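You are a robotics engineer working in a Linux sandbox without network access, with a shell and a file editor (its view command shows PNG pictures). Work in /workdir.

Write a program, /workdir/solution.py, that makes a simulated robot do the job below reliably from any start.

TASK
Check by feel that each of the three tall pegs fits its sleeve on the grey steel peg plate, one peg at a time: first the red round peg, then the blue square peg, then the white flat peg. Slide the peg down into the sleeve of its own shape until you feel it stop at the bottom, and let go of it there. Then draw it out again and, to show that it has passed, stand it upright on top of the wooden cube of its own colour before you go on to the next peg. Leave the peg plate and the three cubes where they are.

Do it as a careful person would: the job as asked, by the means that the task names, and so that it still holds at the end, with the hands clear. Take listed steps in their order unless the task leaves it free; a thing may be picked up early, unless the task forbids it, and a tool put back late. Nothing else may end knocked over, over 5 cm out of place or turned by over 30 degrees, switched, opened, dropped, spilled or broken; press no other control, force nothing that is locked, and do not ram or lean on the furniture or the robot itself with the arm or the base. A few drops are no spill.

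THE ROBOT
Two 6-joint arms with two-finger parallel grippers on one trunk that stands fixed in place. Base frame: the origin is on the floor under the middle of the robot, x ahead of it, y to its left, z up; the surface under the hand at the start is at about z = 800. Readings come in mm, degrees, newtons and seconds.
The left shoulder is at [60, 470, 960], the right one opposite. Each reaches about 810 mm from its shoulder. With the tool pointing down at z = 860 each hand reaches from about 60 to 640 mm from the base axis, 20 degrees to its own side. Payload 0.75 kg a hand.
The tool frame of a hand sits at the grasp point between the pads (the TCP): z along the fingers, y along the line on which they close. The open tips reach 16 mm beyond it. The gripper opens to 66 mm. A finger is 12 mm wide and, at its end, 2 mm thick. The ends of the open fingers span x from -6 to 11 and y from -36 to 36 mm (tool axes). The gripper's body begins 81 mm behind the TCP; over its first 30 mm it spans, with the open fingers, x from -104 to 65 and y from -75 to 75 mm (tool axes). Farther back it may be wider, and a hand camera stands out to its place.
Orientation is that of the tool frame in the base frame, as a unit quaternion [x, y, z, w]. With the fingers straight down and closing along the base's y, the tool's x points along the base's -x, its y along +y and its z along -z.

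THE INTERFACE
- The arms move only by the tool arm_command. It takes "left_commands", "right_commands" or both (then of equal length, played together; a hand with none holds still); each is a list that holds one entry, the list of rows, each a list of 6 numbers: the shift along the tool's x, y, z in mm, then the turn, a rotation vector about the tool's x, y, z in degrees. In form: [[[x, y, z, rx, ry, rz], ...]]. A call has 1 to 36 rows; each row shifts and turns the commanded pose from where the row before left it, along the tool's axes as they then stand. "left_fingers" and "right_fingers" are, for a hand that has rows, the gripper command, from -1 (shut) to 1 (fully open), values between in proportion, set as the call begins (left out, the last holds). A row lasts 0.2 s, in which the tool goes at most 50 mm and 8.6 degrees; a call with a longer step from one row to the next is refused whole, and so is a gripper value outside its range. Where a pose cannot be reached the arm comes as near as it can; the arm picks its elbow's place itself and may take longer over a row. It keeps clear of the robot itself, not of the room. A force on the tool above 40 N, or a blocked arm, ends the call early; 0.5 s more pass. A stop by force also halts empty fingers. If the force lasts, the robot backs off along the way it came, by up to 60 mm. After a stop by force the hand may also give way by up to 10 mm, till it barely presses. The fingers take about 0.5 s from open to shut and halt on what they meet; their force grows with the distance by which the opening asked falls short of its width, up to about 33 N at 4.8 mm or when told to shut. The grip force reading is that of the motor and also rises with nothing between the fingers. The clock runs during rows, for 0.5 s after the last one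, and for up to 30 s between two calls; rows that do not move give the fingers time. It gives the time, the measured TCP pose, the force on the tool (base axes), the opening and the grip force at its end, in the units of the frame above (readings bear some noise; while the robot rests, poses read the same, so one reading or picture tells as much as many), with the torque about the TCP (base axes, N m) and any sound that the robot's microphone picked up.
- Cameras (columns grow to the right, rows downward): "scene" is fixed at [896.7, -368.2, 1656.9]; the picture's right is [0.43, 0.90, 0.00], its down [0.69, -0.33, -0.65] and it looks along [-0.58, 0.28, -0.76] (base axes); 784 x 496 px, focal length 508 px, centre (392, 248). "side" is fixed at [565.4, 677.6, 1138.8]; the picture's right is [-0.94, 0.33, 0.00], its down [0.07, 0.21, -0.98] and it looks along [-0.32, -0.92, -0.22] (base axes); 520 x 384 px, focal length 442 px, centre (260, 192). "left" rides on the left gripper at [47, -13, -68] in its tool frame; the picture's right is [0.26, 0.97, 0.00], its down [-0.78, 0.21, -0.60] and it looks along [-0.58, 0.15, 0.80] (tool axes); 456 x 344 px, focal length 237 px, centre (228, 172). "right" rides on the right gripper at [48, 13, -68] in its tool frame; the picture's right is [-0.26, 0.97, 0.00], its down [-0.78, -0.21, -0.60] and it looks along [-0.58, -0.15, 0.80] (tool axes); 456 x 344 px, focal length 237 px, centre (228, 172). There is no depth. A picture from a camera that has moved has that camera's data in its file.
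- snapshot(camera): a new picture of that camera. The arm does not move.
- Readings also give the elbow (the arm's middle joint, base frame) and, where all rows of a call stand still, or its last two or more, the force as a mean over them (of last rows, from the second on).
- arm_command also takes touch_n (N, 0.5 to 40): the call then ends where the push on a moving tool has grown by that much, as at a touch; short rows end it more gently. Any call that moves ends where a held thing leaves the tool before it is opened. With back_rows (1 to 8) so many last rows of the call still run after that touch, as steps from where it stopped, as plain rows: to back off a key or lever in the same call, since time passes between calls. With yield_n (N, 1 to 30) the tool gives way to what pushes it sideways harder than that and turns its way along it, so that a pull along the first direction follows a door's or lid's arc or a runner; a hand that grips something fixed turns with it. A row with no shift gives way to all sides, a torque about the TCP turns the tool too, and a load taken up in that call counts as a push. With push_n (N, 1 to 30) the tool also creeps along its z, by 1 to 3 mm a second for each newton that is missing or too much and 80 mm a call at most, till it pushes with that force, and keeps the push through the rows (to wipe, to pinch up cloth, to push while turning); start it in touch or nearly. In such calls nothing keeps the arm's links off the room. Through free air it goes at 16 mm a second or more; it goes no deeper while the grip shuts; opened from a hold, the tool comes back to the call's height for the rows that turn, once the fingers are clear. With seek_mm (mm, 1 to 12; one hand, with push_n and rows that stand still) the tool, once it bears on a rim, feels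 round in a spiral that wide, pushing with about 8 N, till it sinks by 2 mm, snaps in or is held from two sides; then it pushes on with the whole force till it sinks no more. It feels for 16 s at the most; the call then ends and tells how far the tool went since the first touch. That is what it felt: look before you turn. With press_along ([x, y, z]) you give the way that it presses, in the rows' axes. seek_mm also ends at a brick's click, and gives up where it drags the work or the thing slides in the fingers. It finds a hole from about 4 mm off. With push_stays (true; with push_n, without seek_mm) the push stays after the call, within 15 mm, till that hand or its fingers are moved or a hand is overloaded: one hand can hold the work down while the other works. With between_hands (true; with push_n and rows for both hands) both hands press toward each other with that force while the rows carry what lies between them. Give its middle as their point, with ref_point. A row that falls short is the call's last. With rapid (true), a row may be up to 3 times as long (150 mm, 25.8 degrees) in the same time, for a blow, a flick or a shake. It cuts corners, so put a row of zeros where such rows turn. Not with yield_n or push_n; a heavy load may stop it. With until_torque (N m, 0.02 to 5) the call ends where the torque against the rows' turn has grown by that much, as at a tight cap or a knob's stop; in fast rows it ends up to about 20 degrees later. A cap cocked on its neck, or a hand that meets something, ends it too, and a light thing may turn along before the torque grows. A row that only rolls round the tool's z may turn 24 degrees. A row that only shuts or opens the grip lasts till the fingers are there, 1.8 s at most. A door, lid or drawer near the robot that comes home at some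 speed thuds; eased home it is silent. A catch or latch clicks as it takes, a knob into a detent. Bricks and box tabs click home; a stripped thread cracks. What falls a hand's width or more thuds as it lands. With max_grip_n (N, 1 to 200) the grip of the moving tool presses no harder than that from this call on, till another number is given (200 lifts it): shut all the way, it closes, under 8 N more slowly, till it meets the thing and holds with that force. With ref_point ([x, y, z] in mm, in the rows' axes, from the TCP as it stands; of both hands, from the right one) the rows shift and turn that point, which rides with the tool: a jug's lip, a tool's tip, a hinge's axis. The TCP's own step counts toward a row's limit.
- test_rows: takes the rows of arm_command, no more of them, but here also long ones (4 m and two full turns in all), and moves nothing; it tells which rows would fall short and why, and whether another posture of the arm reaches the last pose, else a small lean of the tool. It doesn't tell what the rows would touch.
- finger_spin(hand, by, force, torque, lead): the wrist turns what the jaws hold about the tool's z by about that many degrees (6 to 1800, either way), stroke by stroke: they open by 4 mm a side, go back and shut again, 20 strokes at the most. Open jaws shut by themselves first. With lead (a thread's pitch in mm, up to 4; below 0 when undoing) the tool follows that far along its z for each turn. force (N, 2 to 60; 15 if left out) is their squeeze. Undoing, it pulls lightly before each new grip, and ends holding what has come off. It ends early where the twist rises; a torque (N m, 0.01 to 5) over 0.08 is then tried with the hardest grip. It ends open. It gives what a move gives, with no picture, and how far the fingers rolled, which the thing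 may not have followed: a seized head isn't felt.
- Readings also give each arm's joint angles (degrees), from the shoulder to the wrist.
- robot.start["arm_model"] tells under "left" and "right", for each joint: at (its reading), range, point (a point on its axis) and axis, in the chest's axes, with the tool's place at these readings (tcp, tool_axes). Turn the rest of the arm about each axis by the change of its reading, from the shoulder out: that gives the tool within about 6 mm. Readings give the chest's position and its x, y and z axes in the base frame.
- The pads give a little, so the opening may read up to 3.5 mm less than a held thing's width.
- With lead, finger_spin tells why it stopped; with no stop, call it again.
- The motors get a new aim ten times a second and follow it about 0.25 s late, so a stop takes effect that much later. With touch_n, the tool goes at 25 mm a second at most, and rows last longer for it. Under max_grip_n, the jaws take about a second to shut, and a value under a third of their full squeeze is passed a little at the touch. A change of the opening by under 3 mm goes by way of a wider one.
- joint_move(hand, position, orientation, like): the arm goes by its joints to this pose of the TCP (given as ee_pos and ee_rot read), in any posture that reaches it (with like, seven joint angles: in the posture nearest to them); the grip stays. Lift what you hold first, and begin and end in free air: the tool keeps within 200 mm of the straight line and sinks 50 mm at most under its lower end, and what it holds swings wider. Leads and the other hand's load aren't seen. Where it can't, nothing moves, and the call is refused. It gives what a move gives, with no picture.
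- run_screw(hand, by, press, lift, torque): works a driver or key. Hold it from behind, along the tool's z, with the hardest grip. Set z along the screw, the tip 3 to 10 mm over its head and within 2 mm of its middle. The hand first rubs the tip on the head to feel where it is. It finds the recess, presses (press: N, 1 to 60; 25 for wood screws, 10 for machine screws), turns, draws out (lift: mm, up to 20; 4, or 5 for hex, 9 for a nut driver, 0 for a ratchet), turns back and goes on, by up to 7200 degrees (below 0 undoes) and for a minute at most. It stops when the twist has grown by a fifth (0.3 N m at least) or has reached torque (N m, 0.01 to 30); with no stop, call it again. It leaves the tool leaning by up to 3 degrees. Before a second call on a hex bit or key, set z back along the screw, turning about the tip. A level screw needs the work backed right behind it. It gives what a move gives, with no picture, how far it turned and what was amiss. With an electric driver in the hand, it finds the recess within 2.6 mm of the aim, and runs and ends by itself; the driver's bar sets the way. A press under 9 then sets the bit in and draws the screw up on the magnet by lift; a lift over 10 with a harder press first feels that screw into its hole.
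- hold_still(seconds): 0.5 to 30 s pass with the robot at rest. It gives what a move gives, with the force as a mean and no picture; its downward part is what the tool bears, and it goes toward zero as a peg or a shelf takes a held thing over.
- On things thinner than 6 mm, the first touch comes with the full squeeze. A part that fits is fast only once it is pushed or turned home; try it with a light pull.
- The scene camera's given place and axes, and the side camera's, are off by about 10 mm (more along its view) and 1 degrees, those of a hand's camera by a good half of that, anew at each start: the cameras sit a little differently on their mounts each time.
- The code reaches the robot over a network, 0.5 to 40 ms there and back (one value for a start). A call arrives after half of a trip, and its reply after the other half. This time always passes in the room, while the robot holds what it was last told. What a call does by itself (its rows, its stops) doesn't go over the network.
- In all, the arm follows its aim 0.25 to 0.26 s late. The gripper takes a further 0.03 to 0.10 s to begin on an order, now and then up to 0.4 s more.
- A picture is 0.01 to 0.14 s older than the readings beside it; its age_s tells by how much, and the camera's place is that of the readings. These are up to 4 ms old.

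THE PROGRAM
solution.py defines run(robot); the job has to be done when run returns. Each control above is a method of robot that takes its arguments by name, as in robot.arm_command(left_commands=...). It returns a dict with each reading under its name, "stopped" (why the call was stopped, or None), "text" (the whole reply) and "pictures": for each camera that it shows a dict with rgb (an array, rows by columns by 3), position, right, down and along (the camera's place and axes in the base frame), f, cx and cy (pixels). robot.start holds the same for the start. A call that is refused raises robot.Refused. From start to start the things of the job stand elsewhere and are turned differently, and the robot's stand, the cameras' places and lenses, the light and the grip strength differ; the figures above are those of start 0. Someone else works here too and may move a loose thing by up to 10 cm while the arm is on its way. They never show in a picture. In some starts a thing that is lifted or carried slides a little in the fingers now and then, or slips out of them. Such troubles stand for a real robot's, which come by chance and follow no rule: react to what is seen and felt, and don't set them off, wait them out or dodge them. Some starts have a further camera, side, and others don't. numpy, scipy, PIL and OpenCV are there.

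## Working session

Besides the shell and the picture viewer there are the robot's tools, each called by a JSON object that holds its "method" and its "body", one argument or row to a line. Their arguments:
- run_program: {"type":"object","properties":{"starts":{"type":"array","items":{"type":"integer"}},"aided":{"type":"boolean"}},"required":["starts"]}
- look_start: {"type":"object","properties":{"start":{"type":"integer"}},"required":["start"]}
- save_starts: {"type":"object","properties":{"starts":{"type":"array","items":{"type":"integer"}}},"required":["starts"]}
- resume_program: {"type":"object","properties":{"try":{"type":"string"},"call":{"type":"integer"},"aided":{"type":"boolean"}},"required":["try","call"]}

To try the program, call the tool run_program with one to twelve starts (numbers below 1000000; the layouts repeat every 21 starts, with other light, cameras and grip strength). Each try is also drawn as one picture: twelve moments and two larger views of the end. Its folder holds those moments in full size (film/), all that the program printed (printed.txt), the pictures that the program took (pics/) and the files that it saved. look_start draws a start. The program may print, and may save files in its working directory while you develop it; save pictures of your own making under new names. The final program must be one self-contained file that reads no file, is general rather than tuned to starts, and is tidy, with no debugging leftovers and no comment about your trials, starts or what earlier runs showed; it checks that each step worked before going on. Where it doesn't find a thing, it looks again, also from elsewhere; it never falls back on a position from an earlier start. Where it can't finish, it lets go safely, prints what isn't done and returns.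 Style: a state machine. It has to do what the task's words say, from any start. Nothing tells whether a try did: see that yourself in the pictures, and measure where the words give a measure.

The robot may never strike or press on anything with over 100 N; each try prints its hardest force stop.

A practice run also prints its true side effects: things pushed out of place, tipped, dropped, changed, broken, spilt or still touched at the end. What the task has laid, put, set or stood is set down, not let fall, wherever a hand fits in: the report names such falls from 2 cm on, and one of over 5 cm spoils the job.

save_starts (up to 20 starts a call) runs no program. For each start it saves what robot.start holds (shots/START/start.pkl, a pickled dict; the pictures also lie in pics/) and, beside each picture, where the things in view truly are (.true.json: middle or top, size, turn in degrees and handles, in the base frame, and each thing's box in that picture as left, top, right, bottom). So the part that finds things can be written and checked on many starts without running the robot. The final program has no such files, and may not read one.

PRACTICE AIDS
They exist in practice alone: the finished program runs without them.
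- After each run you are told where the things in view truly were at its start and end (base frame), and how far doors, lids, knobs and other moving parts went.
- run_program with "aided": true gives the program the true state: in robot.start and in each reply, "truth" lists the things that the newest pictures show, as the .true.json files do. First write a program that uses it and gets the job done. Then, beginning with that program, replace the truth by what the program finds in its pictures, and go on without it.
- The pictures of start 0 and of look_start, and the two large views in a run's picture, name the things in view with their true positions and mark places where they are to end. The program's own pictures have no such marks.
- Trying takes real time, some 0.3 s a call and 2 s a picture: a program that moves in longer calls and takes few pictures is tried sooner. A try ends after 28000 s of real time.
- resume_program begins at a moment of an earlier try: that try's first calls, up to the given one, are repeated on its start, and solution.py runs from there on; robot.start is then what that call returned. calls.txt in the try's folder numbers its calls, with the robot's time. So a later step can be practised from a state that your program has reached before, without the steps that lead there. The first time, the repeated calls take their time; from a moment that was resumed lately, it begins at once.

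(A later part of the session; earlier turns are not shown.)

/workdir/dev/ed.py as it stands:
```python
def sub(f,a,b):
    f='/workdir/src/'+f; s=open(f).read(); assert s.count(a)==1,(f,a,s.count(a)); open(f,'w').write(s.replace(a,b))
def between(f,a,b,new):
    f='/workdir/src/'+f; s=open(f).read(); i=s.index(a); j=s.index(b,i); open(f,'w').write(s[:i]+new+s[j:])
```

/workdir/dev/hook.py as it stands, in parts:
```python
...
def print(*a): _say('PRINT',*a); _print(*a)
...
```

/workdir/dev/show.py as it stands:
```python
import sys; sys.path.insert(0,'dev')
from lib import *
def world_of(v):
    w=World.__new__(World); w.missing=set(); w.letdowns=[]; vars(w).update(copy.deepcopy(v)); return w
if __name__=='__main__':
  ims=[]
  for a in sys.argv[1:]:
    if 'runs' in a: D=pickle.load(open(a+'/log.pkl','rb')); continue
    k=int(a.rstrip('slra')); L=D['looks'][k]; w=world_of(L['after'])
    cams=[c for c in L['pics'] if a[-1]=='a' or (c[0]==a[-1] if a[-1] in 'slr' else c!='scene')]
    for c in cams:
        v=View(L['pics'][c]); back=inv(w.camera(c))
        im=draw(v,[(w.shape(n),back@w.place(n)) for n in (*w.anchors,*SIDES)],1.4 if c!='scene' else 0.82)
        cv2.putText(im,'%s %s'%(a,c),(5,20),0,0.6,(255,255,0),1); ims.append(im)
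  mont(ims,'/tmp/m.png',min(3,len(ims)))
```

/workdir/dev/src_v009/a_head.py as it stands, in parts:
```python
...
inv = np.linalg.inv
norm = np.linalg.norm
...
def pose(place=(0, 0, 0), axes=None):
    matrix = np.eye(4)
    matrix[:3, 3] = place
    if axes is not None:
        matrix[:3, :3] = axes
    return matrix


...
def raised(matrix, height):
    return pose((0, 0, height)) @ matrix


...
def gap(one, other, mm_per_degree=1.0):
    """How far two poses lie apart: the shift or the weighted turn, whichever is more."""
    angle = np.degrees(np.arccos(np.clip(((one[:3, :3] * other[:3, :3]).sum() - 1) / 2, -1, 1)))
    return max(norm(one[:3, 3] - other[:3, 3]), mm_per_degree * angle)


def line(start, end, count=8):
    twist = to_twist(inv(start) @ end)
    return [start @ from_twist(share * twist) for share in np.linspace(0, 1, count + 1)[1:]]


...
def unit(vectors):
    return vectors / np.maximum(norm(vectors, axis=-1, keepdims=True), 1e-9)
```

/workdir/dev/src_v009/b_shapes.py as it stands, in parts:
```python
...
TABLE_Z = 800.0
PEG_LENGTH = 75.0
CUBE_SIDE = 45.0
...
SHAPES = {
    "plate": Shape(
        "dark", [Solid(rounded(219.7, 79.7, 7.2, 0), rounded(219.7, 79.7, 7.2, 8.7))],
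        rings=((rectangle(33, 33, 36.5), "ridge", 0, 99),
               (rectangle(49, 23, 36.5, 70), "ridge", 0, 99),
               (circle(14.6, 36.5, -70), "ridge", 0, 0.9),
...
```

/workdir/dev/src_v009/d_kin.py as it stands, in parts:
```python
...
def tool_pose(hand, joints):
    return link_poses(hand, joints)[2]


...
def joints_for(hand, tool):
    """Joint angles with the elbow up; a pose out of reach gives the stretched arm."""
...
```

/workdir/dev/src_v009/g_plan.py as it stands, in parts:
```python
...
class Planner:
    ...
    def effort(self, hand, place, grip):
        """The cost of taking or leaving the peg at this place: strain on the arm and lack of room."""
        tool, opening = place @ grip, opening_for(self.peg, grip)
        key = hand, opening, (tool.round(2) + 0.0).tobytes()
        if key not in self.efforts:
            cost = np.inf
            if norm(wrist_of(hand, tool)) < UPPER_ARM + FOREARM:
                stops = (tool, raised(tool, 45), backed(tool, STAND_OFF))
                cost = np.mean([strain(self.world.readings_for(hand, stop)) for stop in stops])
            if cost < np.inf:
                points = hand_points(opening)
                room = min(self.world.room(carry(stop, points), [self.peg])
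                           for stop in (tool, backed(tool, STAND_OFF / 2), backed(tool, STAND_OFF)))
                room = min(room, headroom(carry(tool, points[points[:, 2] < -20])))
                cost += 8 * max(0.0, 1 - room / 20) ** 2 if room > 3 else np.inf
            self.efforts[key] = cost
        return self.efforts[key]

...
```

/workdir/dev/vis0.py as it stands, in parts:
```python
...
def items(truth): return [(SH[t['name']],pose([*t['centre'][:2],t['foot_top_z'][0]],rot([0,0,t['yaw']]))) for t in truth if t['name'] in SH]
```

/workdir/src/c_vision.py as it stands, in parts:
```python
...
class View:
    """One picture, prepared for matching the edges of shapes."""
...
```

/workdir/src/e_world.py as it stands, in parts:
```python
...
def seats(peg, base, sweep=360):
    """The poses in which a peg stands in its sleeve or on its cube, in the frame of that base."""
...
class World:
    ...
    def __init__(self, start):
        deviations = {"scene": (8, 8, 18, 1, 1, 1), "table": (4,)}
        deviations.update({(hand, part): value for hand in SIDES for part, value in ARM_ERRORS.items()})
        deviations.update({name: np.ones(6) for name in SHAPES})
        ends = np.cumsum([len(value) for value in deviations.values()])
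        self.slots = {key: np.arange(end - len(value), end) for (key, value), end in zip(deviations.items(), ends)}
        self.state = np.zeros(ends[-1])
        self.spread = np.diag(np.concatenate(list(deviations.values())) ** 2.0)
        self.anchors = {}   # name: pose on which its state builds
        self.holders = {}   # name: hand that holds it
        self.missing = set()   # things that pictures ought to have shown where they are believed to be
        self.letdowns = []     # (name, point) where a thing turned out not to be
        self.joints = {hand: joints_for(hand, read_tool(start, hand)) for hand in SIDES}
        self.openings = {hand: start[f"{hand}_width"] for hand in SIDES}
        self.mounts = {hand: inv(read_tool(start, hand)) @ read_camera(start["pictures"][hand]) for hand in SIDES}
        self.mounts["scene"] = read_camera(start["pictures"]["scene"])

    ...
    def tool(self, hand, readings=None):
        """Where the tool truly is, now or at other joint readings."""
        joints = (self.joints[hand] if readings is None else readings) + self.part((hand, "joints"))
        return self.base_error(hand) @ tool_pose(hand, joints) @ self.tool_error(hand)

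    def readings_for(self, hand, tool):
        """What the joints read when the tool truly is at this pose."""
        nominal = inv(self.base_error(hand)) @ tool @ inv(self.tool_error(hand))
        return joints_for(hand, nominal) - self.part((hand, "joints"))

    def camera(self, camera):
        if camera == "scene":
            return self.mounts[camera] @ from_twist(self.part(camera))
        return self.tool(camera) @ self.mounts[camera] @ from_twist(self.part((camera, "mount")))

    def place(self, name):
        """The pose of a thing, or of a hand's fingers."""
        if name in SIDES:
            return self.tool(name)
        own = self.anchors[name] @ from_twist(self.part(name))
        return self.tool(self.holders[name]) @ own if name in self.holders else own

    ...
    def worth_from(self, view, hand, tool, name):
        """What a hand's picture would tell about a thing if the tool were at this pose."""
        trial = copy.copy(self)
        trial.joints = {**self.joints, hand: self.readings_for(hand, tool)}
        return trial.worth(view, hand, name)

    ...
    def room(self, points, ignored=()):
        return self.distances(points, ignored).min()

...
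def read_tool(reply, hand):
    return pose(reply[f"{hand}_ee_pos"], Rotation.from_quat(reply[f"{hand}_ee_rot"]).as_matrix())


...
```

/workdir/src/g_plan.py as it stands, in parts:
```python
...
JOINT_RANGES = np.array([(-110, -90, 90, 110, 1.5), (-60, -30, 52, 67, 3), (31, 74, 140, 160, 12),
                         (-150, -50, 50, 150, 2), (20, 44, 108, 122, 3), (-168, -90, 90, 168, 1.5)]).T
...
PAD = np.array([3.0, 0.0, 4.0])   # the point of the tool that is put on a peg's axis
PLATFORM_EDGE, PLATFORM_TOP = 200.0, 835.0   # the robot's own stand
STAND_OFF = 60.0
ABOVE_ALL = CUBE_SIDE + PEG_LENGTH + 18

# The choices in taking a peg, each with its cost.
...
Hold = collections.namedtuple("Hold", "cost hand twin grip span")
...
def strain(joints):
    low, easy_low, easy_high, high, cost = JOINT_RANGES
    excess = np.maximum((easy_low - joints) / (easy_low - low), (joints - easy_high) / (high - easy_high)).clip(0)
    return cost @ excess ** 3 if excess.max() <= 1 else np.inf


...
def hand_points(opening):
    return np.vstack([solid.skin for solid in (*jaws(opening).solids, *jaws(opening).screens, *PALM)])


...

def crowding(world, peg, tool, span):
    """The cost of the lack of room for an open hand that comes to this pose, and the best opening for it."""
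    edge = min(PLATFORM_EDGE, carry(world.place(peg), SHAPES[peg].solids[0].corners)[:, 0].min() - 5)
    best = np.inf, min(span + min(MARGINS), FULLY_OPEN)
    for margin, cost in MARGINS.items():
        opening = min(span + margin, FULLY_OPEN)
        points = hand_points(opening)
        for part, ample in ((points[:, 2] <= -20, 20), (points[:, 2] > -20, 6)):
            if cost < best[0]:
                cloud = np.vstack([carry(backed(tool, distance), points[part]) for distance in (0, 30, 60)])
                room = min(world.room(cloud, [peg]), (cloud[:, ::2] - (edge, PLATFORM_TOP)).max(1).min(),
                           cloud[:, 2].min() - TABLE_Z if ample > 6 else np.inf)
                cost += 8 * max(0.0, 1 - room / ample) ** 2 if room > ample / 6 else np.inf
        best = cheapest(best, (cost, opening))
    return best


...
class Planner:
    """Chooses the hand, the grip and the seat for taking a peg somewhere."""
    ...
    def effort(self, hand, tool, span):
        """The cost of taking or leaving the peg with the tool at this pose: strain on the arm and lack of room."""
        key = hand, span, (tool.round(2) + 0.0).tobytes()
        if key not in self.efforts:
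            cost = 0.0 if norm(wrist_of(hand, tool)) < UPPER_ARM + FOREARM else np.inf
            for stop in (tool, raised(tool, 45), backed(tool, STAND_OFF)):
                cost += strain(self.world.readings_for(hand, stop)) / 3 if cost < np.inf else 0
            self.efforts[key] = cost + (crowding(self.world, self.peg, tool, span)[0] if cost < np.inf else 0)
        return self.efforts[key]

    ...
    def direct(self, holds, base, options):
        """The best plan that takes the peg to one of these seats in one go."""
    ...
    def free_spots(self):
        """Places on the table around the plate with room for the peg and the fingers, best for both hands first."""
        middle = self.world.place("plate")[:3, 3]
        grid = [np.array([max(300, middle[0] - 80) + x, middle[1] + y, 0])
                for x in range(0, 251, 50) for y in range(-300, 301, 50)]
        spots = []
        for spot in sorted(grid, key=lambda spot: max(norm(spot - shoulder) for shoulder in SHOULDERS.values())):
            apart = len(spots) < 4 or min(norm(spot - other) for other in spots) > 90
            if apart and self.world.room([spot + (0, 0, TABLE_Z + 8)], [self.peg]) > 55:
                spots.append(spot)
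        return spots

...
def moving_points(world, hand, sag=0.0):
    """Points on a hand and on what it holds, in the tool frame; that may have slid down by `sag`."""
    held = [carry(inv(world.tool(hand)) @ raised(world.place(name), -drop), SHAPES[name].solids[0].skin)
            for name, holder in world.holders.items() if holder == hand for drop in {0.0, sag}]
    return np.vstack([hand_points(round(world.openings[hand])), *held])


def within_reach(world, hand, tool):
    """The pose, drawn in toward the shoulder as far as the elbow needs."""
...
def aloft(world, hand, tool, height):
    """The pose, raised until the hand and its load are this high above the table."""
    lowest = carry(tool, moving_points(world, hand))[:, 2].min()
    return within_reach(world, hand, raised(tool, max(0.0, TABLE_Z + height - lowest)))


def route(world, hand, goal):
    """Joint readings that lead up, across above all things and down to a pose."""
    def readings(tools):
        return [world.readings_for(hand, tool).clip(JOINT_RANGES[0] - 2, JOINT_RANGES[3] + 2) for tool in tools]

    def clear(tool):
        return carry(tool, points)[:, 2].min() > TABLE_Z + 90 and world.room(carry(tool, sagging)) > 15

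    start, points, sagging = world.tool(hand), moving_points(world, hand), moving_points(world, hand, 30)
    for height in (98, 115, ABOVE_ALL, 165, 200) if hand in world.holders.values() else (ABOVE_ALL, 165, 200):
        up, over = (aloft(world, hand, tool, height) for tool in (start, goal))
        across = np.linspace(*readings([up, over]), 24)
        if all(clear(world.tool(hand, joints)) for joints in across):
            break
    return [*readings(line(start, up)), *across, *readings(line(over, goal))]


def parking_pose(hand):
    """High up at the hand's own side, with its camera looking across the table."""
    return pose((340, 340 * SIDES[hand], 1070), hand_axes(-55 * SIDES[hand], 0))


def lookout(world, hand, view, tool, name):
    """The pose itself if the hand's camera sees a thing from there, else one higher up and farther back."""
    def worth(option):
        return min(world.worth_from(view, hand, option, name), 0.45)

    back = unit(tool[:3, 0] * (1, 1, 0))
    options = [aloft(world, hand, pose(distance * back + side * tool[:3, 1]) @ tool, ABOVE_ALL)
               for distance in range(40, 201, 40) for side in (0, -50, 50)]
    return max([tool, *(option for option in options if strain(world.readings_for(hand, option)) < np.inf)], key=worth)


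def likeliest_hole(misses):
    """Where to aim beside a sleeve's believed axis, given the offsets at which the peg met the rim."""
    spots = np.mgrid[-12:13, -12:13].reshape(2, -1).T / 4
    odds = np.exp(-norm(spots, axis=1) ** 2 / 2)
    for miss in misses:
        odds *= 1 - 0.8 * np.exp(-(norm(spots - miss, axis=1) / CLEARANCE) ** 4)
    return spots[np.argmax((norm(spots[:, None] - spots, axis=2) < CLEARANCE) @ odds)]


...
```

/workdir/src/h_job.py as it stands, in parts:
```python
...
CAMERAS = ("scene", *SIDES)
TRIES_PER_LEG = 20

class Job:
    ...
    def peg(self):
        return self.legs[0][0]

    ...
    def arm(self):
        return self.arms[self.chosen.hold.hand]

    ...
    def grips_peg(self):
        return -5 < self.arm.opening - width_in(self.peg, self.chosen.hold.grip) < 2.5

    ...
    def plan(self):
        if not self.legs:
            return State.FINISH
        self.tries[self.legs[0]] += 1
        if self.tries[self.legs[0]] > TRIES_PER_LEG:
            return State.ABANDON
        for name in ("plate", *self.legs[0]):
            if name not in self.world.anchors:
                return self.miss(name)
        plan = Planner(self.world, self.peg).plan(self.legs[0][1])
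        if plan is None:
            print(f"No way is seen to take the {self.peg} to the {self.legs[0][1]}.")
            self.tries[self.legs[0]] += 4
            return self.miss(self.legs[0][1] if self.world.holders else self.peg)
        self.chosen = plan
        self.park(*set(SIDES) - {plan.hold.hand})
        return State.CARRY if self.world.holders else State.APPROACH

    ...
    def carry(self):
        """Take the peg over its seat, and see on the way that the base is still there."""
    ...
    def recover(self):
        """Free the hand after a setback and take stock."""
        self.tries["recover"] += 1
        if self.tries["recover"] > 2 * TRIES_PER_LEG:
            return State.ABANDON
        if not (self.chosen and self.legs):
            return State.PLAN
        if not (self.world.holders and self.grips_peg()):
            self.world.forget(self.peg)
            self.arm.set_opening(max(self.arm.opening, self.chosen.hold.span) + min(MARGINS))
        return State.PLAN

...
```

{"method": "run_program", "body": {
  "starts": [33,34,35,37,39,40,42,43],
  "aided": true
}}

```text
start 33: the program ran to its end; ended at 618 s after 353 calls; force stops 0; side effects: none; picture: runs/012_start33/film.png
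truly, at the start (base frame, mm): red round peg middle [342.0, 231.0, 837.0], turned -130.0 degrees; round sleeve top [313.0, 50.0, 813.0], turned 0.0 degrees; red wooden block middle [672.0, 120.0, 822.0], turned 90.0 degrees; blue square peg middle [265.0, -91.0, 837.0], turned -78.0 degrees; square sleeve top [383.0, 50.0, 813.0], turned 0.0 degrees; blue wooden block middle [433.0, 143.0, 822.0], turned 36.0 degrees; white flat peg middle [479.0, -76.0, 837.0], turned -13.0 degrees; flat sleeve top [453.0, 50.0, 813.0], turned 0.0 degrees; white wooden block middle [611.0, -56.0, 822.0], turned 70.0 degrees; peg plate middle [383.0, 50.0, 819.0], turned 0.0 degrees
truly, at the end (base frame, mm): red round peg middle [675.0, 117.0, 882.0], turned -144.0 degrees; round sleeve top [313.0, 50.0, 813.0], turned 0.0 degrees; red wooden block middle [672.0, 120.0, 822.0], turned 90.0 degrees; blue square peg middle [438.0, 143.0, 882.0], turned -87.0 degrees; square sleeve top [383.0, 50.0, 813.0], turned 0.0 degrees; blue wooden block middle [437.0, 144.0, 822.0], turned 33.0 degrees; white flat peg middle [612.0, -56.0, 882.0], turned -35.0 degrees; flat sleeve top [453.0, 50.0, 813.0], turned 0.0 degrees; white wooden block middle [611.0, -56.0, 822.0], turned 70.0 degrees; upper clamp knob middle [289.0, -695.0, 1109.0], turned to 0.0 degrees (shut 0.0, open 180.0); peg plate middle [383.0, 50.0, 819.0], turned 0.0 degrees
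truly, parts that move: upper clamp knob turns from 0 (shut) to 180 (open) degrees: 0 at the start, 0 to 0 on the way, 0 at the end
The red peg went down to the bottom of its sleeve.
DROP ('red peg', 'red cube') [404. 143. 933.]
carry: injected
The red peg stands on the red cube.
DROP ('blue peg', 'plate') [265. -59. 938.]
carry: injected
The blue peg went down to the bottom of its sleeve.
The blue peg stands on the blue cube.
DROP ('white peg', 'plate') [454.  45. 922.]
carry: injected
The white peg went down to the bottom of its sleeve.
The white peg stands on the white cube.

start 34: the program ran to its end; ended at 604 s after 339 calls; force stops 0; side effects: none; picture: runs/012_start34/film.png
truly, at the start (base frame, mm): red round peg middle [392.0, 65.0, 837.0], turned 114.0 degrees; round sleeve top [260.0, -102.0, 813.0], turned 0.0 degrees; red wooden block middle [596.0, 80.0, 822.0], turned -79.0 degrees; blue square peg middle [293.0, -392.0, 837.0], turned 1.0 degrees; square sleeve top [330.0, -102.0, 813.0], turned 0.0 degrees; blue wooden block middle [605.0, -57.0, 822.0], turned -144.0 degrees; white flat peg middle [421.0, -243.0, 837.0], turned 78.0 degrees; flat sleeve top [400.0, -102.0, 813.0], turned 0.0 degrees; white wooden block middle [364.0, -225.0, 822.0], turned 28.0 degrees; peg plate middle [330.0, -102.0, 819.0], turned 0.0 degrees; upper clamp knob middle [289.0, -695.0, 1109.0], turned to 0.0 degrees (shut 0.0, open 180.0)
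truly, at the end (base frame, mm): red round peg middle [595.0, 82.0, 882.0], turned 45.0 degrees; round sleeve top [260.0, -103.0, 813.0], turned 0.0 degrees; red wooden block middle [596.0, 80.0, 822.0], turned -79.0 degrees; blue square peg middle [604.0, -55.0, 882.0], turned 142.0 degrees; square sleeve top [330.0, -103.0, 813.0], turned 0.0 degrees; blue wooden block middle [604.0, -56.0, 822.0], turned -142.0 degrees; white flat peg middle [364.0, -225.0, 882.0], turned 28.0 degrees; flat sleeve top [400.0, -103.0, 813.0], turned 0.0 degrees; white wooden block middle [364.0, -225.0, 822.0], turned 28.0 degrees; peg plate middle [330.0, -103.0, 819.0], turned 0.0 degrees; upper clamp knob middle [289.0, -695.0, 1109.0], turned to 0.0 degrees (shut 0.0, open 180.0)
truly, parts that move: upper clamp knob turns from 0 (shut) to 180 (open) degrees: 0 at the start, 0 to 0 on the way, 0 at the end
DROP ('red peg', 'plate') [ 257. -105.  903.]
align: injected
The red peg went down to the bottom of its sleeve.
The red peg stands on the red cube.
The blue peg went down to the bottom of its sleeve.
DROP ('blue peg', 'blue cube') [ 558. -183.  967.]
carry: injected
The blue peg stands on the blue cube.
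DROP ('white peg', 'plate') [ 417. -243.  871.]
lift: injected
The white peg went down to the bottom of its sleeve.
The white peg stands on the white cube.

start 35: the program ran to its end; ended at 560 s after 303 calls; force stops 0; side effects: none; picture: runs/012_start35/film.png
truly, at the start (base frame, mm): red round peg middle [323.0, 224.0, 837.0], turned -53.0 degrees; round sleeve top [260.0, 153.0, 813.0], turned 0.0 degrees; red wooden block middle [581.0, 351.0, 822.0], turned -49.0 degrees; blue square peg middle [222.0, -46.0, 837.0], turned -146.0 degrees; square sleeve top [330.0, 153.0, 813.0], turned 0.0 degrees; blue wooden block middle [561.0, 65.0, 822.0], turned 42.0 degrees; white flat peg middle [419.0, -137.0, 837.0], turned 27.0 degrees; flat sleeve top [400.0, 153.0, 813.0], turned 0.0 degrees; white wooden block middle [385.0, 53.0, 822.0], turned 55.0 degrees; peg plate middle [330.0, 153.0, 819.0], turned 0.0 degrees; yellow cylinder middle [770.0, 603.0, 896.0], turned -90.0 degrees
truly, at the end (base frame, mm): red round peg middle [583.0, 351.0, 882.0], turned 159.0 degrees; round sleeve top [260.0, 153.0, 813.0], turned 0.0 degrees; red wooden block middle [581.0, 351.0, 822.0], turned -49.0 degrees; blue square peg middle [308.0, 3.0, 837.0], turned 90.0 degrees; square sleeve top [330.0, 153.0, 813.0], turned 0.0 degrees; blue wooden block middle [561.0, 65.0, 822.0], turned 42.0 degrees; white flat peg middle [419.0, -137.0, 837.0], turned 27.0 degrees; flat sleeve top [400.0, 153.0, 813.0], turned 0.0 degrees; white wooden block middle [385.0, 53.0, 822.0], turned 55.0 degrees; peg plate middle [330.0, 153.0, 819.0], turned 0.0 degrees; upper clamp knob middle [289.0, -695.0, 1109.0], turned to 0.0 degrees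 (shut 0.0, open 180.0)
truly, parts that move: upper clamp knob turns from 0 (shut) to 180 (open) degrees: 0 at the start, 0 to 0 on the way, 0 at the end
The red peg went down to the bottom of its sleeve.
DROP ('red peg', 'red cube') [575. 354. 935.]
carry: injected
The red peg stands on the red cube.
DROP ('blue peg', 'plate') [245. 183. 981.]
carry: injected
approach: out of reach
approach: out of reach
approach: out of reach
approach: out of reach
Not done: the blue peg was not tried in its sleeve.
Not done: the blue peg is not on the blue cube.
Not done: the white peg was not tried in its sleeve.
Not done: the white peg is not on the white cube.

start 37: the program ran to its end; ended at 540 s after 331 calls; force stops 0; side effects: flat peg was dropped, not set down; picture: runs/012_start37/film.png
truly, at the start (base frame, mm): red round peg middle [340.0, 205.0, 837.0], turned 87.0 degrees; round sleeve top [260.0, 2.0, 813.0], turned 0.0 degrees; red wooden block middle [401.0, 157.0, 822.0], turned 33.0 degrees; blue square peg middle [314.0, -119.0, 837.0], turned 40.0 degrees; square sleeve top [330.0, 2.0, 813.0], turned 0.0 degrees; blue wooden block middle [381.0, 85.0, 822.0], turned -3.0 degrees; white flat peg middle [424.0, -112.0, 837.0], turned -139.0 degrees; flat sleeve top [400.0, 2.0, 813.0], turned 0.0 degrees; white wooden block middle [537.0, -138.0, 822.0], turned 29.0 degrees; peg plate middle [330.0, 2.0, 819.0], turned 0.0 degrees
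truly, at the end (base frame, mm): red round peg middle [401.0, 157.0, 882.0], turned -174.0 degrees; round sleeve top [260.0, 2.0, 813.0], turned 0.0 degrees; red wooden block middle [401.0, 157.0, 822.0], turned 33.0 degrees; blue square peg middle [382.0, 83.0, 882.0], turned 87.0 degrees; square sleeve top [330.0, 2.0, 813.0], turned 0.0 degrees; blue wooden block middle [381.0, 85.0, 822.0], turned -3.0 degrees; white flat peg middle [537.0, -139.0, 882.0], turned 120.0 degrees; flat sleeve top [400.0, 2.0, 813.0], turned 0.0 degrees; white wooden block middle [537.0, -138.0, 822.0], turned 29.0 degrees; upper clamp knob middle [289.0, -695.0, 1109.0], turned to 0.0 degrees (shut 0.0, open 180.0); peg plate middle [330.0, 2.0, 819.0], turned 0.0 degrees
truly, parts that move: upper clamp knob turns from 0 (shut) to 180 (open) degrees: 0 at the start, 0 to 0 on the way, 0 at the end
The red peg went down to the bottom of its sleeve.
DROP ('red peg', 'red cube') [386. 133. 933.]
carry: injected
The red peg stands on the red cube.
DROP ('blue peg', 'plate') [ 313. -118.  880.]
lift: injected
The blue peg went down to the bottom of its sleeve.
The blue peg stands on the blue cube.
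The white peg stopped 25 mm above its seat.
The white peg went down to the bottom of its sleeve.
DROP ('white peg', 'white cube') [ 505. -155.  973.]
carry: injected
The white peg stands on the white cube.

start 39: the program ran to its end; ended at 111 s after 43 calls; force stops 0; side effects: round peg was dropped, not set down; picture: runs/012_start39/film.png
truly, at the start (base frame, mm): red round peg middle [328.0, 423.0, 837.0], turned -39.0 degrees; round sleeve top [260.0, 143.0, 813.0], turned 0.0 degrees; red wooden block middle [478.0, 243.0, 822.0], turned 158.0 degrees; blue square peg middle [327.0, -60.0, 837.0], turned -12.0 degrees; square sleeve top [330.0, 143.0, 813.0], turned 0.0 degrees; blue wooden block middle [555.0, 204.0, 822.0], turned 44.0 degrees; white flat peg middle [362.0, 50.0, 837.0], turned -129.0 degrees; flat sleeve top [400.0, 143.0, 813.0], turned 0.0 degrees; white wooden block middle [520.0, 52.0, 822.0], turned -104.0 degrees; peg plate middle [330.0, 143.0, 819.0], turned 0.0 degrees
truly, at the end (base frame, mm): red round peg middle [222.0, 250.0, 811.0], turned -176.0 degrees; round sleeve top [260.0, 143.0, 813.0], turned 0.0 degrees; red wooden block middle [478.0, 243.0, 822.0], turned 158.0 degrees; blue square peg middle [327.0, -60.0, 837.0], turned -12.0 degrees; square sleeve top [330.0, 143.0, 813.0], turned 0.0 degrees; blue wooden block middle [555.0, 204.0, 822.0], turned 44.0 degrees; white flat peg middle [362.0, 50.0, 837.0], turned -129.0 degrees; flat sleeve top [400.0, 143.0, 813.0], turned 0.0 degrees; white wooden block middle [520.0, 52.0, 822.0], turned -104.0 degrees; upper clamp knob middle [289.0, -645.0, 1109.0], turned to 0.0 degrees (shut 0.0, open 180.0); peg plate middle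 [330.0, 143.0, 819.0], turned 0.0 degrees
truly, parts that move: upper clamp knob turns from 0 (shut) to 180 (open) degrees: 0 at the start, 0 to 0 on the way, 0 at the end
DROP ('red peg', 'plate') [225. 188. 968.]
carry: injected
No way is seen to take the red peg to the plate.
No way is seen to take the red peg to the plate.
No way is seen to take the red peg to the plate.
No way is seen to take the red peg to the plate.
Not done: the red peg was not tried in its sleeve.
Not done: the red peg is not on the red cube.
Not done: the blue peg was not tried in its sleeve.
Not done: the blue peg is not on the blue cube.
Not done: the white peg was not tried in its sleeve.
Not done: the white peg is not on the white cube.

start 40: the program ran to its end; ended at 613 s after 352 calls; force stops 0; side effects: none; picture: runs/012_start40/film.png
truly, at the start (base frame, mm): red round peg middle [330.0, 305.0, 837.0], turned 118.0 degrees; round sleeve top [357.0, 100.0, 813.0], turned 0.0 degrees; red wooden block middle [631.0, 201.0, 822.0], turned 179.0 degrees; blue square peg middle [350.0, -54.0, 837.0], turned -52.0 degrees; square sleeve top [427.0, 100.0, 813.0], turned 0.0 degrees; blue wooden block middle [649.0, 97.0, 822.0], turned 85.0 degrees; white flat peg middle [504.0, -171.0, 837.0], turned 37.0 degrees; flat sleeve top [497.0, 100.0, 813.0], turned 0.0 degrees; white wooden block middle [540.0, -12.0, 822.0], turned 135.0 degrees; peg plate middle [427.0, 100.0, 819.0], turned 0.0 degrees
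truly, at the end (base frame, mm): red round peg middle [630.0, 201.0, 882.0], turned 35.0 degrees; round sleeve top [357.0, 100.0, 813.0], turned 0.0 degrees; red wooden block middle [631.0, 201.0, 822.0], turned 178.0 degrees; blue square peg middle [649.0, 97.0, 882.0], turned -5.0 degrees; square sleeve top [427.0, 100.0, 813.0], turned 0.0 degrees; blue wooden block middle [649.0, 97.0, 822.0], turned 85.0 degrees; white flat peg middle [540.0, -13.0, 882.0], turned -105.0 degrees; flat sleeve top [497.0, 100.0, 813.0], turned 0.0 degrees; white wooden block middle [540.0, -12.0, 822.0], turned 134.0 degrees; upper clamp knob middle [339.0, -645.0, 1109.0], turned to 0.0 degrees (shut 0.0, open 180.0); peg plate middle [427.0, 100.0, 819.0], turned 0.0 degrees
truly, parts that move: upper clamp knob turns from 0 (shut) to 180 (open) degrees: 0 at the start, 0 to 0 on the way, 0 at the end
The red peg went down to the bottom of its sleeve.
DROP ('red peg', 'red cube') [357. 100. 888.]
lift: injected
The red peg stands on the red cube.
DROP ('blue peg', 'plate') [351. 109. 960.]
carry: injected
The blue peg went down to the bottom of its sleeve.
The blue peg stands on the blue cube.
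The white peg went down to the bottom of its sleeve.
DROP ('white peg', 'white cube') [540.  -9. 928.]
carry: injected
The white peg stands on the white cube.

start 42: the program ran to its end; ended at 572 s after 338 calls; force stops 0; side effects: flat peg was dropped, not set down; square peg was dropped, not set down; round peg was dropped, not set down; picture: runs/012_start42/film.png
truly, at the start (base frame, mm): red round peg middle [247.0, 30.0, 837.0], turned -25.0 degrees; round sleeve top [312.0, -150.0, 813.0], turned 0.0 degrees; red wooden block middle [612.0, 39.0, 822.0], turned 73.0 degrees; blue square peg middle [319.0, -439.0, 837.0], turned 165.0 degrees; square sleeve top [382.0, -150.0, 813.0], turned 0.0 degrees; blue wooden block middle [616.0, -36.0, 822.0], turned 170.0 degrees; white flat peg middle [455.0, -293.0, 837.0], turned 169.0 degrees; flat sleeve top [452.0, -150.0, 813.0], turned 0.0 degrees; white wooden block middle [652.0, -165.0, 822.0], turned -10.0 degrees; peg plate middle [382.0, -150.0, 819.0], turned 0.0 degrees
truly, at the end (base frame, mm): red round peg middle [613.0, 38.0, 882.0], turned -123.0 degrees; round sleeve top [312.0, -150.0, 813.0], turned 0.0 degrees; red wooden block middle [612.0, 39.0, 822.0], turned 73.0 degrees; blue square peg middle [617.0, -35.0, 882.0], turned 20.0 degrees; square sleeve top [382.0, -150.0, 813.0], turned 0.0 degrees; blue wooden block middle [616.0, -36.0, 822.0], turned 170.0 degrees; white flat peg middle [653.0, -165.0, 882.0], turned -160.0 degrees; flat sleeve top [452.0, -150.0, 813.0], turned 0.0 degrees; white wooden block middle [652.0, -165.0, 822.0], turned -10.0 degrees; peg plate middle [382.0, -150.0, 819.0], turned 0.0 degrees
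DROP ('red peg', 'plate') [ 277. -167.  978.]
carry: injected
The red peg went down to the bottom of its sleeve.
The red peg stands on the red cube.
The blue peg went down to the bottom of its sleeve.
DROP ('blue peg', 'blue cube') [521. -41. 972.]
carry: injected
The blue peg stands on the blue cube.
DROP ('white peg', 'plate') [ 368. -182.  968.]
carry: injected
The white peg went down to the bottom of its sleeve.
The white peg stands on the white cube.

start 43: the program ran to its end; ended at 668 s after 368 calls; force stops 0; side effects: square peg was dropped, not set down; round peg was dropped, not set down; picture: runs/012_start43/film.png
truly, at the start (base frame, mm): red round peg middle [266.0, 243.0, 837.0], turned -16.0 degrees; round sleeve top [260.0, 21.0, 813.0], turned 0.0 degrees; red wooden block middle [498.0, 296.0, 822.0], turned -26.0 degrees; blue square peg middle [272.0, -246.0, 837.0], turned -82.0 degrees; square sleeve top [330.0, 21.0, 813.0], turned 0.0 degrees; blue wooden block middle [581.0, 46.0, 822.0], turned -78.0 degrees; white flat peg middle [443.0, -151.0, 837.0], turned 107.0 degrees; flat sleeve top [400.0, 21.0, 813.0], turned 0.0 degrees; white wooden block middle [513.0, -17.0, 822.0], turned 83.0 degrees; peg plate middle [330.0, 21.0, 819.0], turned 0.0 degrees
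truly, at the end (base frame, mm): red round peg middle [497.0, 296.0, 882.0], turned 8.0 degrees; round sleeve top [260.0, 21.0, 813.0], turned 0.0 degrees; red wooden block middle [498.0, 296.0, 822.0], turned -26.0 degrees; blue square peg middle [579.0, 46.0, 882.0], turned -96.0 degrees; square sleeve top [330.0, 21.0, 813.0], turned 0.0 degrees; blue wooden block middle [581.0, 46.0, 822.0], turned -78.0 degrees; white flat peg middle [514.0, -15.0, 882.0], turned -98.0 degrees; flat sleeve top [400.0, 21.0, 813.0], turned 0.0 degrees; white wooden block middle [513.0, -17.0, 822.0], turned 83.0 degrees; peg plate middle [330.0, 21.0, 819.0], turned 0.0 degrees
DROP ('red peg', 'plate') [235.  90. 968.]
carry: injected
The red peg went down to the bottom of its sleeve.
The red peg stands on the red cube.
The blue peg went down to the bottom of its sleeve.
DROP ('blue peg', 'blue cube') [547. 167. 971.]
carry: injected
The blue peg stands on the blue cube.
The white peg stopped 25 mm above its seat.
The white peg went down to the bottom of its sleeve.
DROP ('white peg', 'white cube') [422. -33. 937.]
carry: injected
The white peg stands on the white cube.
```

```bash
cd /workdir && export OMP_NUM_THREADS=1; awk '/DROP ..blue/{f=1} f' runs/012_start35/trace.txt | grep "look\|PRINT\|plan\|!!" | cut -c1-330 | head -24; python3 dev/show.py runs/012_start39 5 6 7 runs/012_start35 24 25 26;  python3 -c "
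import cv2; im=cv2.imread('/tmp/m.png'); cv2.imwrite('/tmp/m.png',cv2.resize(im,None,fx=.75,fy=.75,interpolation=cv2.INTER_AREA))"
```

```text
PRINT DROP ('blue peg', 'plate') [245. 183. 981.]
     !! call 131 None ['heard: thud']
PRINT carry: injected
   look#25 8s  blue peg [-0.9  0.1 -0.1] ['-0.29/0.79', '-0.29/0.80', '-0.08/0.81']
   look#26 1s  blue peg [-0.7 -0.  -0. ] ['0.76/0.97']
   plan left tilt 68 w 25 base None cost 9.9 seat [350.  -44.5 837.5]
   look#27 1s  blue peg [-0.9  0.   0.3] ['0.51/0.55']
   look#28 1s  blue peg [-1.1 -0.   0.2] ['0.57/0.59']
     !! call 148 None ["left hand out of reach, approached as far as the arm can: row 2 (row 2: the arm would meet the robot's body; short by 4.0 mm and 0.0 degrees)"]
PRINT approach: out of reach
   look#29 9s  blue peg [-0.8  0.   0. ] ['-0.29/0.80', '-0.32/0.88', '-0.33/0.90']
   look#30 1s  blue peg [-0.8 -0.1 -0. ] ['0.86/0.97']
   plan left tilt 68 w 25 base None cost 10.0 seat [350.  -44.7 837.5]
   look#31 1s  blue peg [-0.9 -0.1 -0. ] ['0.54/0.64']
     !! call 162 None ["left hand out of reach, approached as far as the arm can: row 6 (row 6: the arm would meet the robot's body; short by 6.0 mm and 0.0 degrees)"]
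PRINT approach: out of reach
   look#32 8s  blue peg [ 15.1 -10.   18. ] ['-0.22/0.59', '-0.34/0.93', '-0.31/0.86']
   look#33 2s  blue peg [ 15.  -10.1  17.7] ['0.17/0.98', '0.59/0.98', '0.86/0.98']
   plan left tilt 60 w 25 base None cost 8.0 seat [350.  -44.7 837.5]
   look#34 4s  blue peg [-0.7 -1.5  1.5] ['-0.25/0.68', '-0.25/0.68', '0.61/0.68']
   plan left tilt 75 w 25 base None cost 10.4 seat [300.  255.3 837.5]
   look#35 1s  blue peg [-1.  -1.   0.7] ['0.52/0.59']
   look#36 1s  blue peg [-1.4 -0.6 -0. ] ['0.51/0.59']
     !! call 183 None ["left hand out of reach, approached as far as the arm can: row 2 (row 2: the arm would meet the robot's body; short by 4.0 mm and 0.0 degrees)"]
```

View /tmp/m.png

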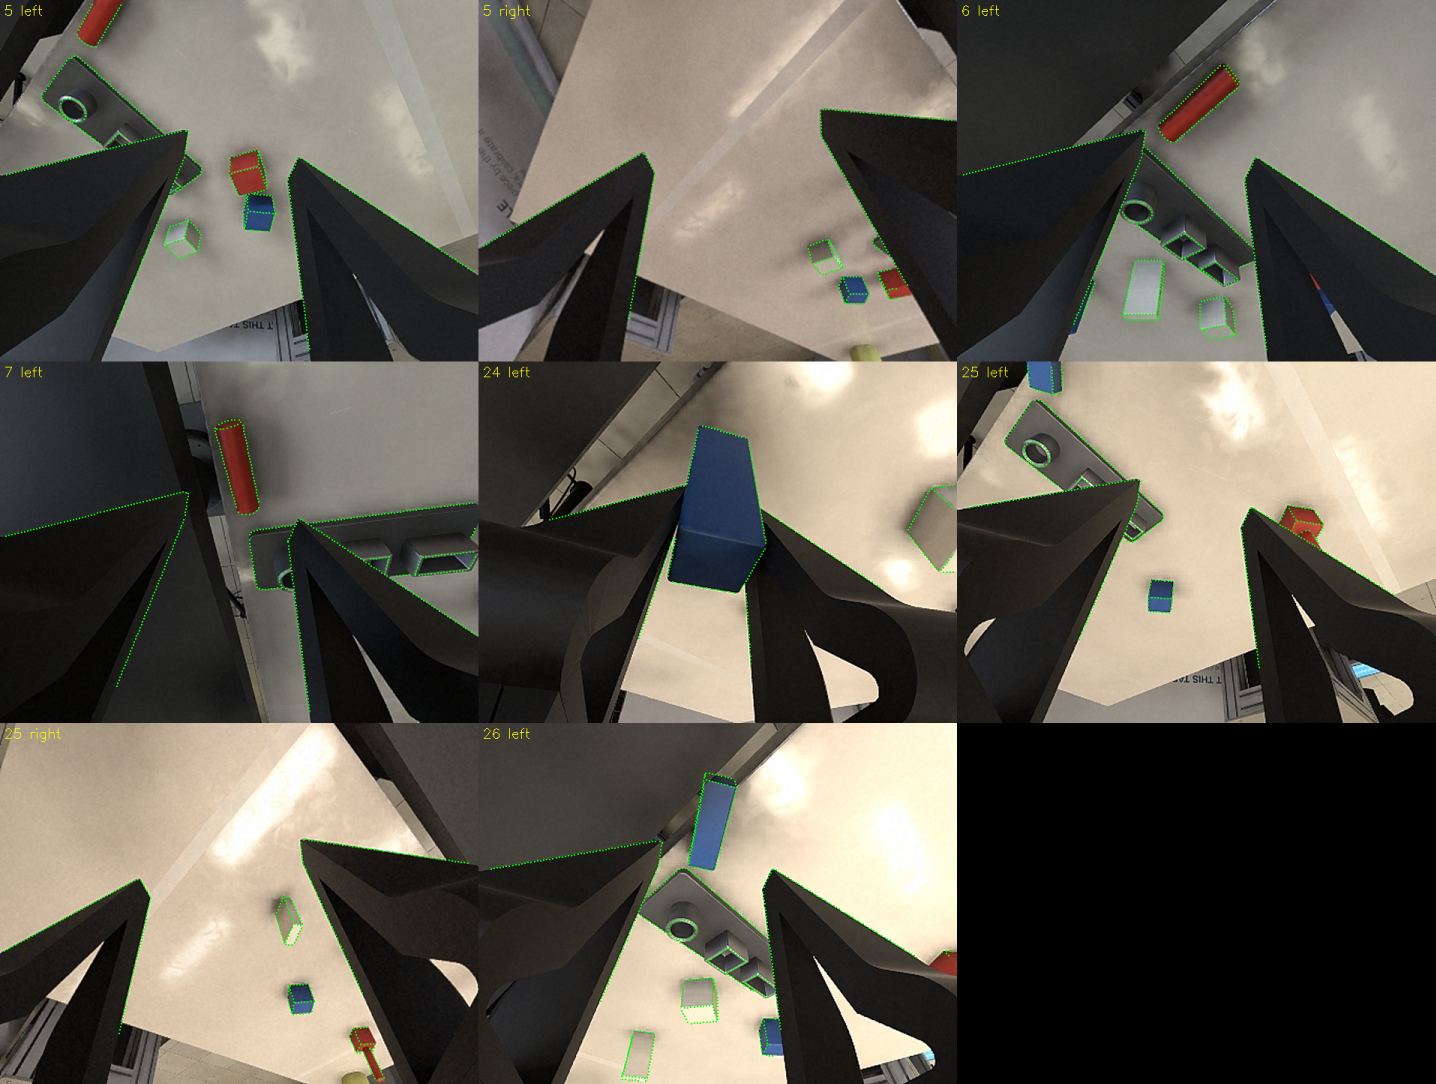

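```bash
cd /workdir && export OMP_NUM_THREADS=1; python3 - <<'EOF'
import sys; sys.path.insert(0,'dev')
from show import *
D=pickle.load(open('runs/012_start39/log.pkl','rb')); L=D['looks'][7]; w=world_of(L['after']); v=View(L['pics']['left']); C=w.camera('left')
print('plate err',w.place('plate')[:3,3]-[330,143,800])
for u in ((152/1.05,1),(238/1.05,343)):
    d=C[:3,:3]@np.r_[(np.array(u)-v.centre)/v.focal,1]; print([ (z,round((C[:3,3]+d*(z-C[2,3])/d[2])[0])) for z in (810,820,830,840)])
for (cx,cz,x) in ((930,1491,143),(725,1388,140),(827,1471,143),(912,1934,152),(818,1628,148)): print([(z,round(cx+(x-cx)*(cz-z)/(cz-800))) for z in (810,820,830,840)])
D=pickle.load(open('runs/012_start35/log.pkl','rb'))
for i,(n,k,r) in enumerate(D['log']):
    if 'robot\'s body' in r['text']:
        m=[m for m in D['moves'] if m['call']==i][0]; T=read_tool(r,'left'); P=hand_points(round(r['left_width'])); c=carry(T,P)
        d=norm((c[:,::2]-(168,820)).clip(0),axis=1); j=d.argmin(); print(i,T[:3,3],T[:3,2],r['left_width'],P[j],c[j],d[j])
EOF
```

```text
plate err [ 1.42 -1.45 -0.  ]
[(810, 177), (820, 180), (830, 183), (840, 185)]
[(810, 138), (820, 143), (830, 147), (840, 152)]
[(810, 154), (820, 166), (830, 177), (840, 189)]
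[(810, 150), (820, 160), (830, 170), (840, 180)]
[(810, 153), (820, 163), (830, 174), (840, 184)]
[(810, 159), (820, 165), (830, 172), (840, 179)]
[(810, 156), (820, 164), (830, 172), (840, 180)]
148 [214.1 214.9 823.7] [-0.24  0.26 -0.93] 53.0 [ 11.96 -32.84   5.18] [180.06 205.46 824.39] 12.832218011424915
162 [212.  214.5 830.6] [-0.25  0.26 -0.93] 53.0 [  9.85 -28.25  15.6 ] [180.21 208.94 820.76] 12.231874651130514
183 [213.3 216.6 824.7] [-0.24  0.16 -0.96] 53.0 [ 11.96 -32.84   5.18] [179.41 206.72 826.26] 13.016428777069663
211 [213.3 214.  824.3] [-0.25  0.25 -0.93] 53.0 [ 11.96 -32.84   5.18] [179.3  204.48 825.47] 12.549605230626973
```

```bash
cd /workdir && export OMP_NUM_THREADS=1; cat > /tmp/e9.py <<'EOF'
from ed import *
sub('g_plan.py','200.0, 835.0','182.0, 836.0')
sub('g_plan.py','def crowding(world, peg, tool, span):','def crowding(world, peg, hand, tool, span):')
sub('g_plan.py','''    edge = min(PLATFORM_EDGE, carry(world.place(peg), SHAPES[peg].solids[0].corners)[:, 0].min() - 5)
''','''    misreading = tool[0, 3] - tool_pose(hand, world.readings_for(hand, tool))[0, 3]
    edge = PLATFORM_EDGE + max(0.0, misreading)   # the robot keeps off its stand by its own readings
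''')
sub('g_plan.py','''            self.efforts[key] = cost + (crowding(self.world, self.peg, tool, span)[0] if cost < np.inf else 0)
''','''            if cost < np.inf:
                cost += crowding(self.world, self.peg, hand, tool, span)[0]
                cost += 2 * sum(gap(tool, other) < 12 for other in self.world.setbacks)
            self.efforts[key] = cost
''')
sub('h_job.py','crowding(self.world, self.peg, tool,','crowding(self.world, self.peg, self.arm.hand, tool,')
sub('e_world.py','''        self.joints = {hand: joints_for(hand, read_tool(start''','''        self.setbacks = []     # tool poses at which a step went wrong
        self.joints = {hand: joints_for(hand, read_tool(start''')
sub('h_job.py','''        if not (self.world.holders and self.grips_peg()):
''','''        self.world.setbacks.append(self.arm.tool)
        if not (self.world.holders and self.grips_peg()):
''')
sub('h_job.py','TRIES_PER_LEG = 20','TRIES_PER_LEG = 40')
sub('h_job.py','self.tries[self.legs[0]] += 4','self.tries[self.legs[0]] += TRIES_PER_LEG // 5')
sub('h_job.py','> 2 * TRIES_PER_LEG','> TRIES_PER_LEG')
between('g_plan.py','def route(','def parking_pose','''def clear_at(world, hand, tools):
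    """Whether the hand and its load pass above the things at these poses, even if the load slides down."""
    points, sagging = moving_points(world, hand), moving_points(world, hand, 30)
    return all(carry(tool, points)[:, 2].min() > TABLE_Z + 90 and world.room(carry(tool, points)) > 15
               and world.room(carry(tool, sagging)) > 5 for tool in tools)


def route(world, hand, goal):
    """Joint readings that lead up, across above all things and down to a pose. A load is kept low."""
    def readings(tools):
        return [world.readings_for(hand, tool).clip(JOINT_RANGES[0] - 2, JOINT_RANGES[3] + 2) for tool in tools]

    start = world.tool(hand)
    for height in np.arange(CARRYING_HEIGHT if hand in world.holders.values() else ABOVE_ALL, 210, 16):
        up, over = (aloft(world, hand, tool, height) for tool in (start, goal))
        across = np.linspace(*readings([up, over]), 24)
        if clear_at(world, hand, [world.tool(hand, joints) for joints in across]):
            break
    return [*readings(line(start, up)), *across, *readings(line(over, goal))]


''')
sub('g_plan.py','''ABOVE_ALL = CUBE_SIDE + PEG_LENGTH + 18
''','''CARRYING_HEIGHT = PEG_LENGTH + 23
ABOVE_ALL = CUBE_SIDE + PEG_LENGTH + 18
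''')
between('g_plan.py','def lookout','def likeliest_hole','''def lookout(world, hand, view, tool, name):
    """The pose itself if the hand's camera sees a thing from there, else one farther back but over the table."""
    back = unit(tool[:3, 0] * (1, 1, 0))
    best = -min(world.worth_from(view, hand, tool, name), 0.45), tool
    for height, distance, side in itertools.product((CARRYING_HEIGHT, ABOVE_ALL), range(0, 161, 40), (0, -50, 50)):
        shift = distance * back + side * tool[:3, 1]
        shift[0] = max(shift[0], min(0.0, NEAREST_SPOT - tool[0, 3]))
        option = aloft(world, hand, pose(shift) @ tool, height)
        cost = (norm(shift) + 3 * height - 250) / 1500 - min(world.worth_from(view, hand, option, name), 0.45)
        if cost < best[0] and strain(world.readings_for(hand, option)) < np.inf and clear_at(world, hand, [option]):
            best = cost, option
    return best[1]


''')
sub('g_plan.py','''STAND_OFF = 60.0
''','''NEAREST_SPOT = 300.0                         # a loose peg is kept at least this far ahead, off the table's edge
STAND_OFF = 60.0
''')
sub('g_plan.py','max(300, middle[0] - 80)','max(NEAREST_SPOT, middle[0] - 80)')
EOF
PYTHONPATH=dev python3 /tmp/e9.py; sed -i 's/w.letdowns=\[\]; vars/w.letdowns=[]; w.setbacks=[]; vars/' dev/show.py; cat > dev/t_lookout.py <<'EOF'
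import sys; sys.path.insert(0,'dev')
from show import *
for r in sys.argv[1:]:
    D=pickle.load(open(r+'/log.pkl','rb')); prev={}; o=[]
    for L in D['looks']:
        w=world_of(L['after'])
        if w.holders and not prev:
            (peg,h),=w.holders.items(); base=L['wanted'][0]
            if base!=peg:
                p=Planner(w,peg).direct([Hold(0,h,np.eye(4),inv(w.place(peg))@w.tool(h),20)],base,seats(peg,base)); V=View(L['pics'][h])
                T=within_reach(w,h,raised(w.place(base)@p.seat,48+25*(base=='plate'))@p.hold.grip); t=time.time(); O=lookout(w,h,V,T,base)
                o.append('%s%s %.2f>%.2f %s'%(peg[0],base[-4],w.worth_from(V,h,T,base),w.worth_from(V,h,O,base),(O-T)[:3,3].round().astype(int) if O is not T else ''))
        prev=w.holders
    print(r[-2:],' | '.join(o))
EOF
python3 dev/t_lookout.py runs/010_start2[1-8]
```

```text
21 rl 0.43>0.43  | rc 0.00>0.43 [-81  47   3] | bl 0.21>0.46 [-40  50  10] | bc 0.33>0.59 [-28 -29   4] | wl 0.09>0.47 [-120   49   11] | wc 0.14>0.52 [-61  17   4]
22 rl 0.41>0.41  | rc 0.89>0.89  | bl 0.58>0.58  | bc 0.00>0.54 [-61 -20   4] | wl 0.01>0.32 [-103  -49   11] | wc 0.17>0.52 [-56  31   4]
23 rl 0.79>0.79  | rc 0.53>0.53  | bl 0.78>0.78  | bc 0.19>0.62 [-59  25   4] | wl 0.07>0.46 [-106   49   10] | wc 0.27>0.53 [-28 -28   4]
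24 rl 0.42>0.42  | rc 0.92>0.92  | bl 0.55>0.55  | bc 0.13>0.55 [-61 -18   4] | wl 0.08>0.47 [-120  -51   11] | wc 0.00>0.49 [-64   3   4]
25 rl 0.48>0.48  | rc 0.99>0.99  | bl 0.62>0.62  | bc 0.68>0.68  | wl 0.34>0.55 [-50   0  11] | wc 0.18>0.46 [-27  30   4]Traceback (most recent call last):
  File "/workdir/dev/t_lookout.py", line 11, in <module>
    T=within_reach(w,h,raised(w.place(base)@p.seat,48+25*(base=='plate'))@p.hold.grip); t=time.time(); O=lookout(w,h,V,T,base)
                              ~~~~~~~~~~~~~^~~~~~~
ValueError: matmul: Input operand 1 does not have enough dimensions (has 0, gufunc core with signature (n?,k),(k,m?)->(n?,m?) requires 1)
```

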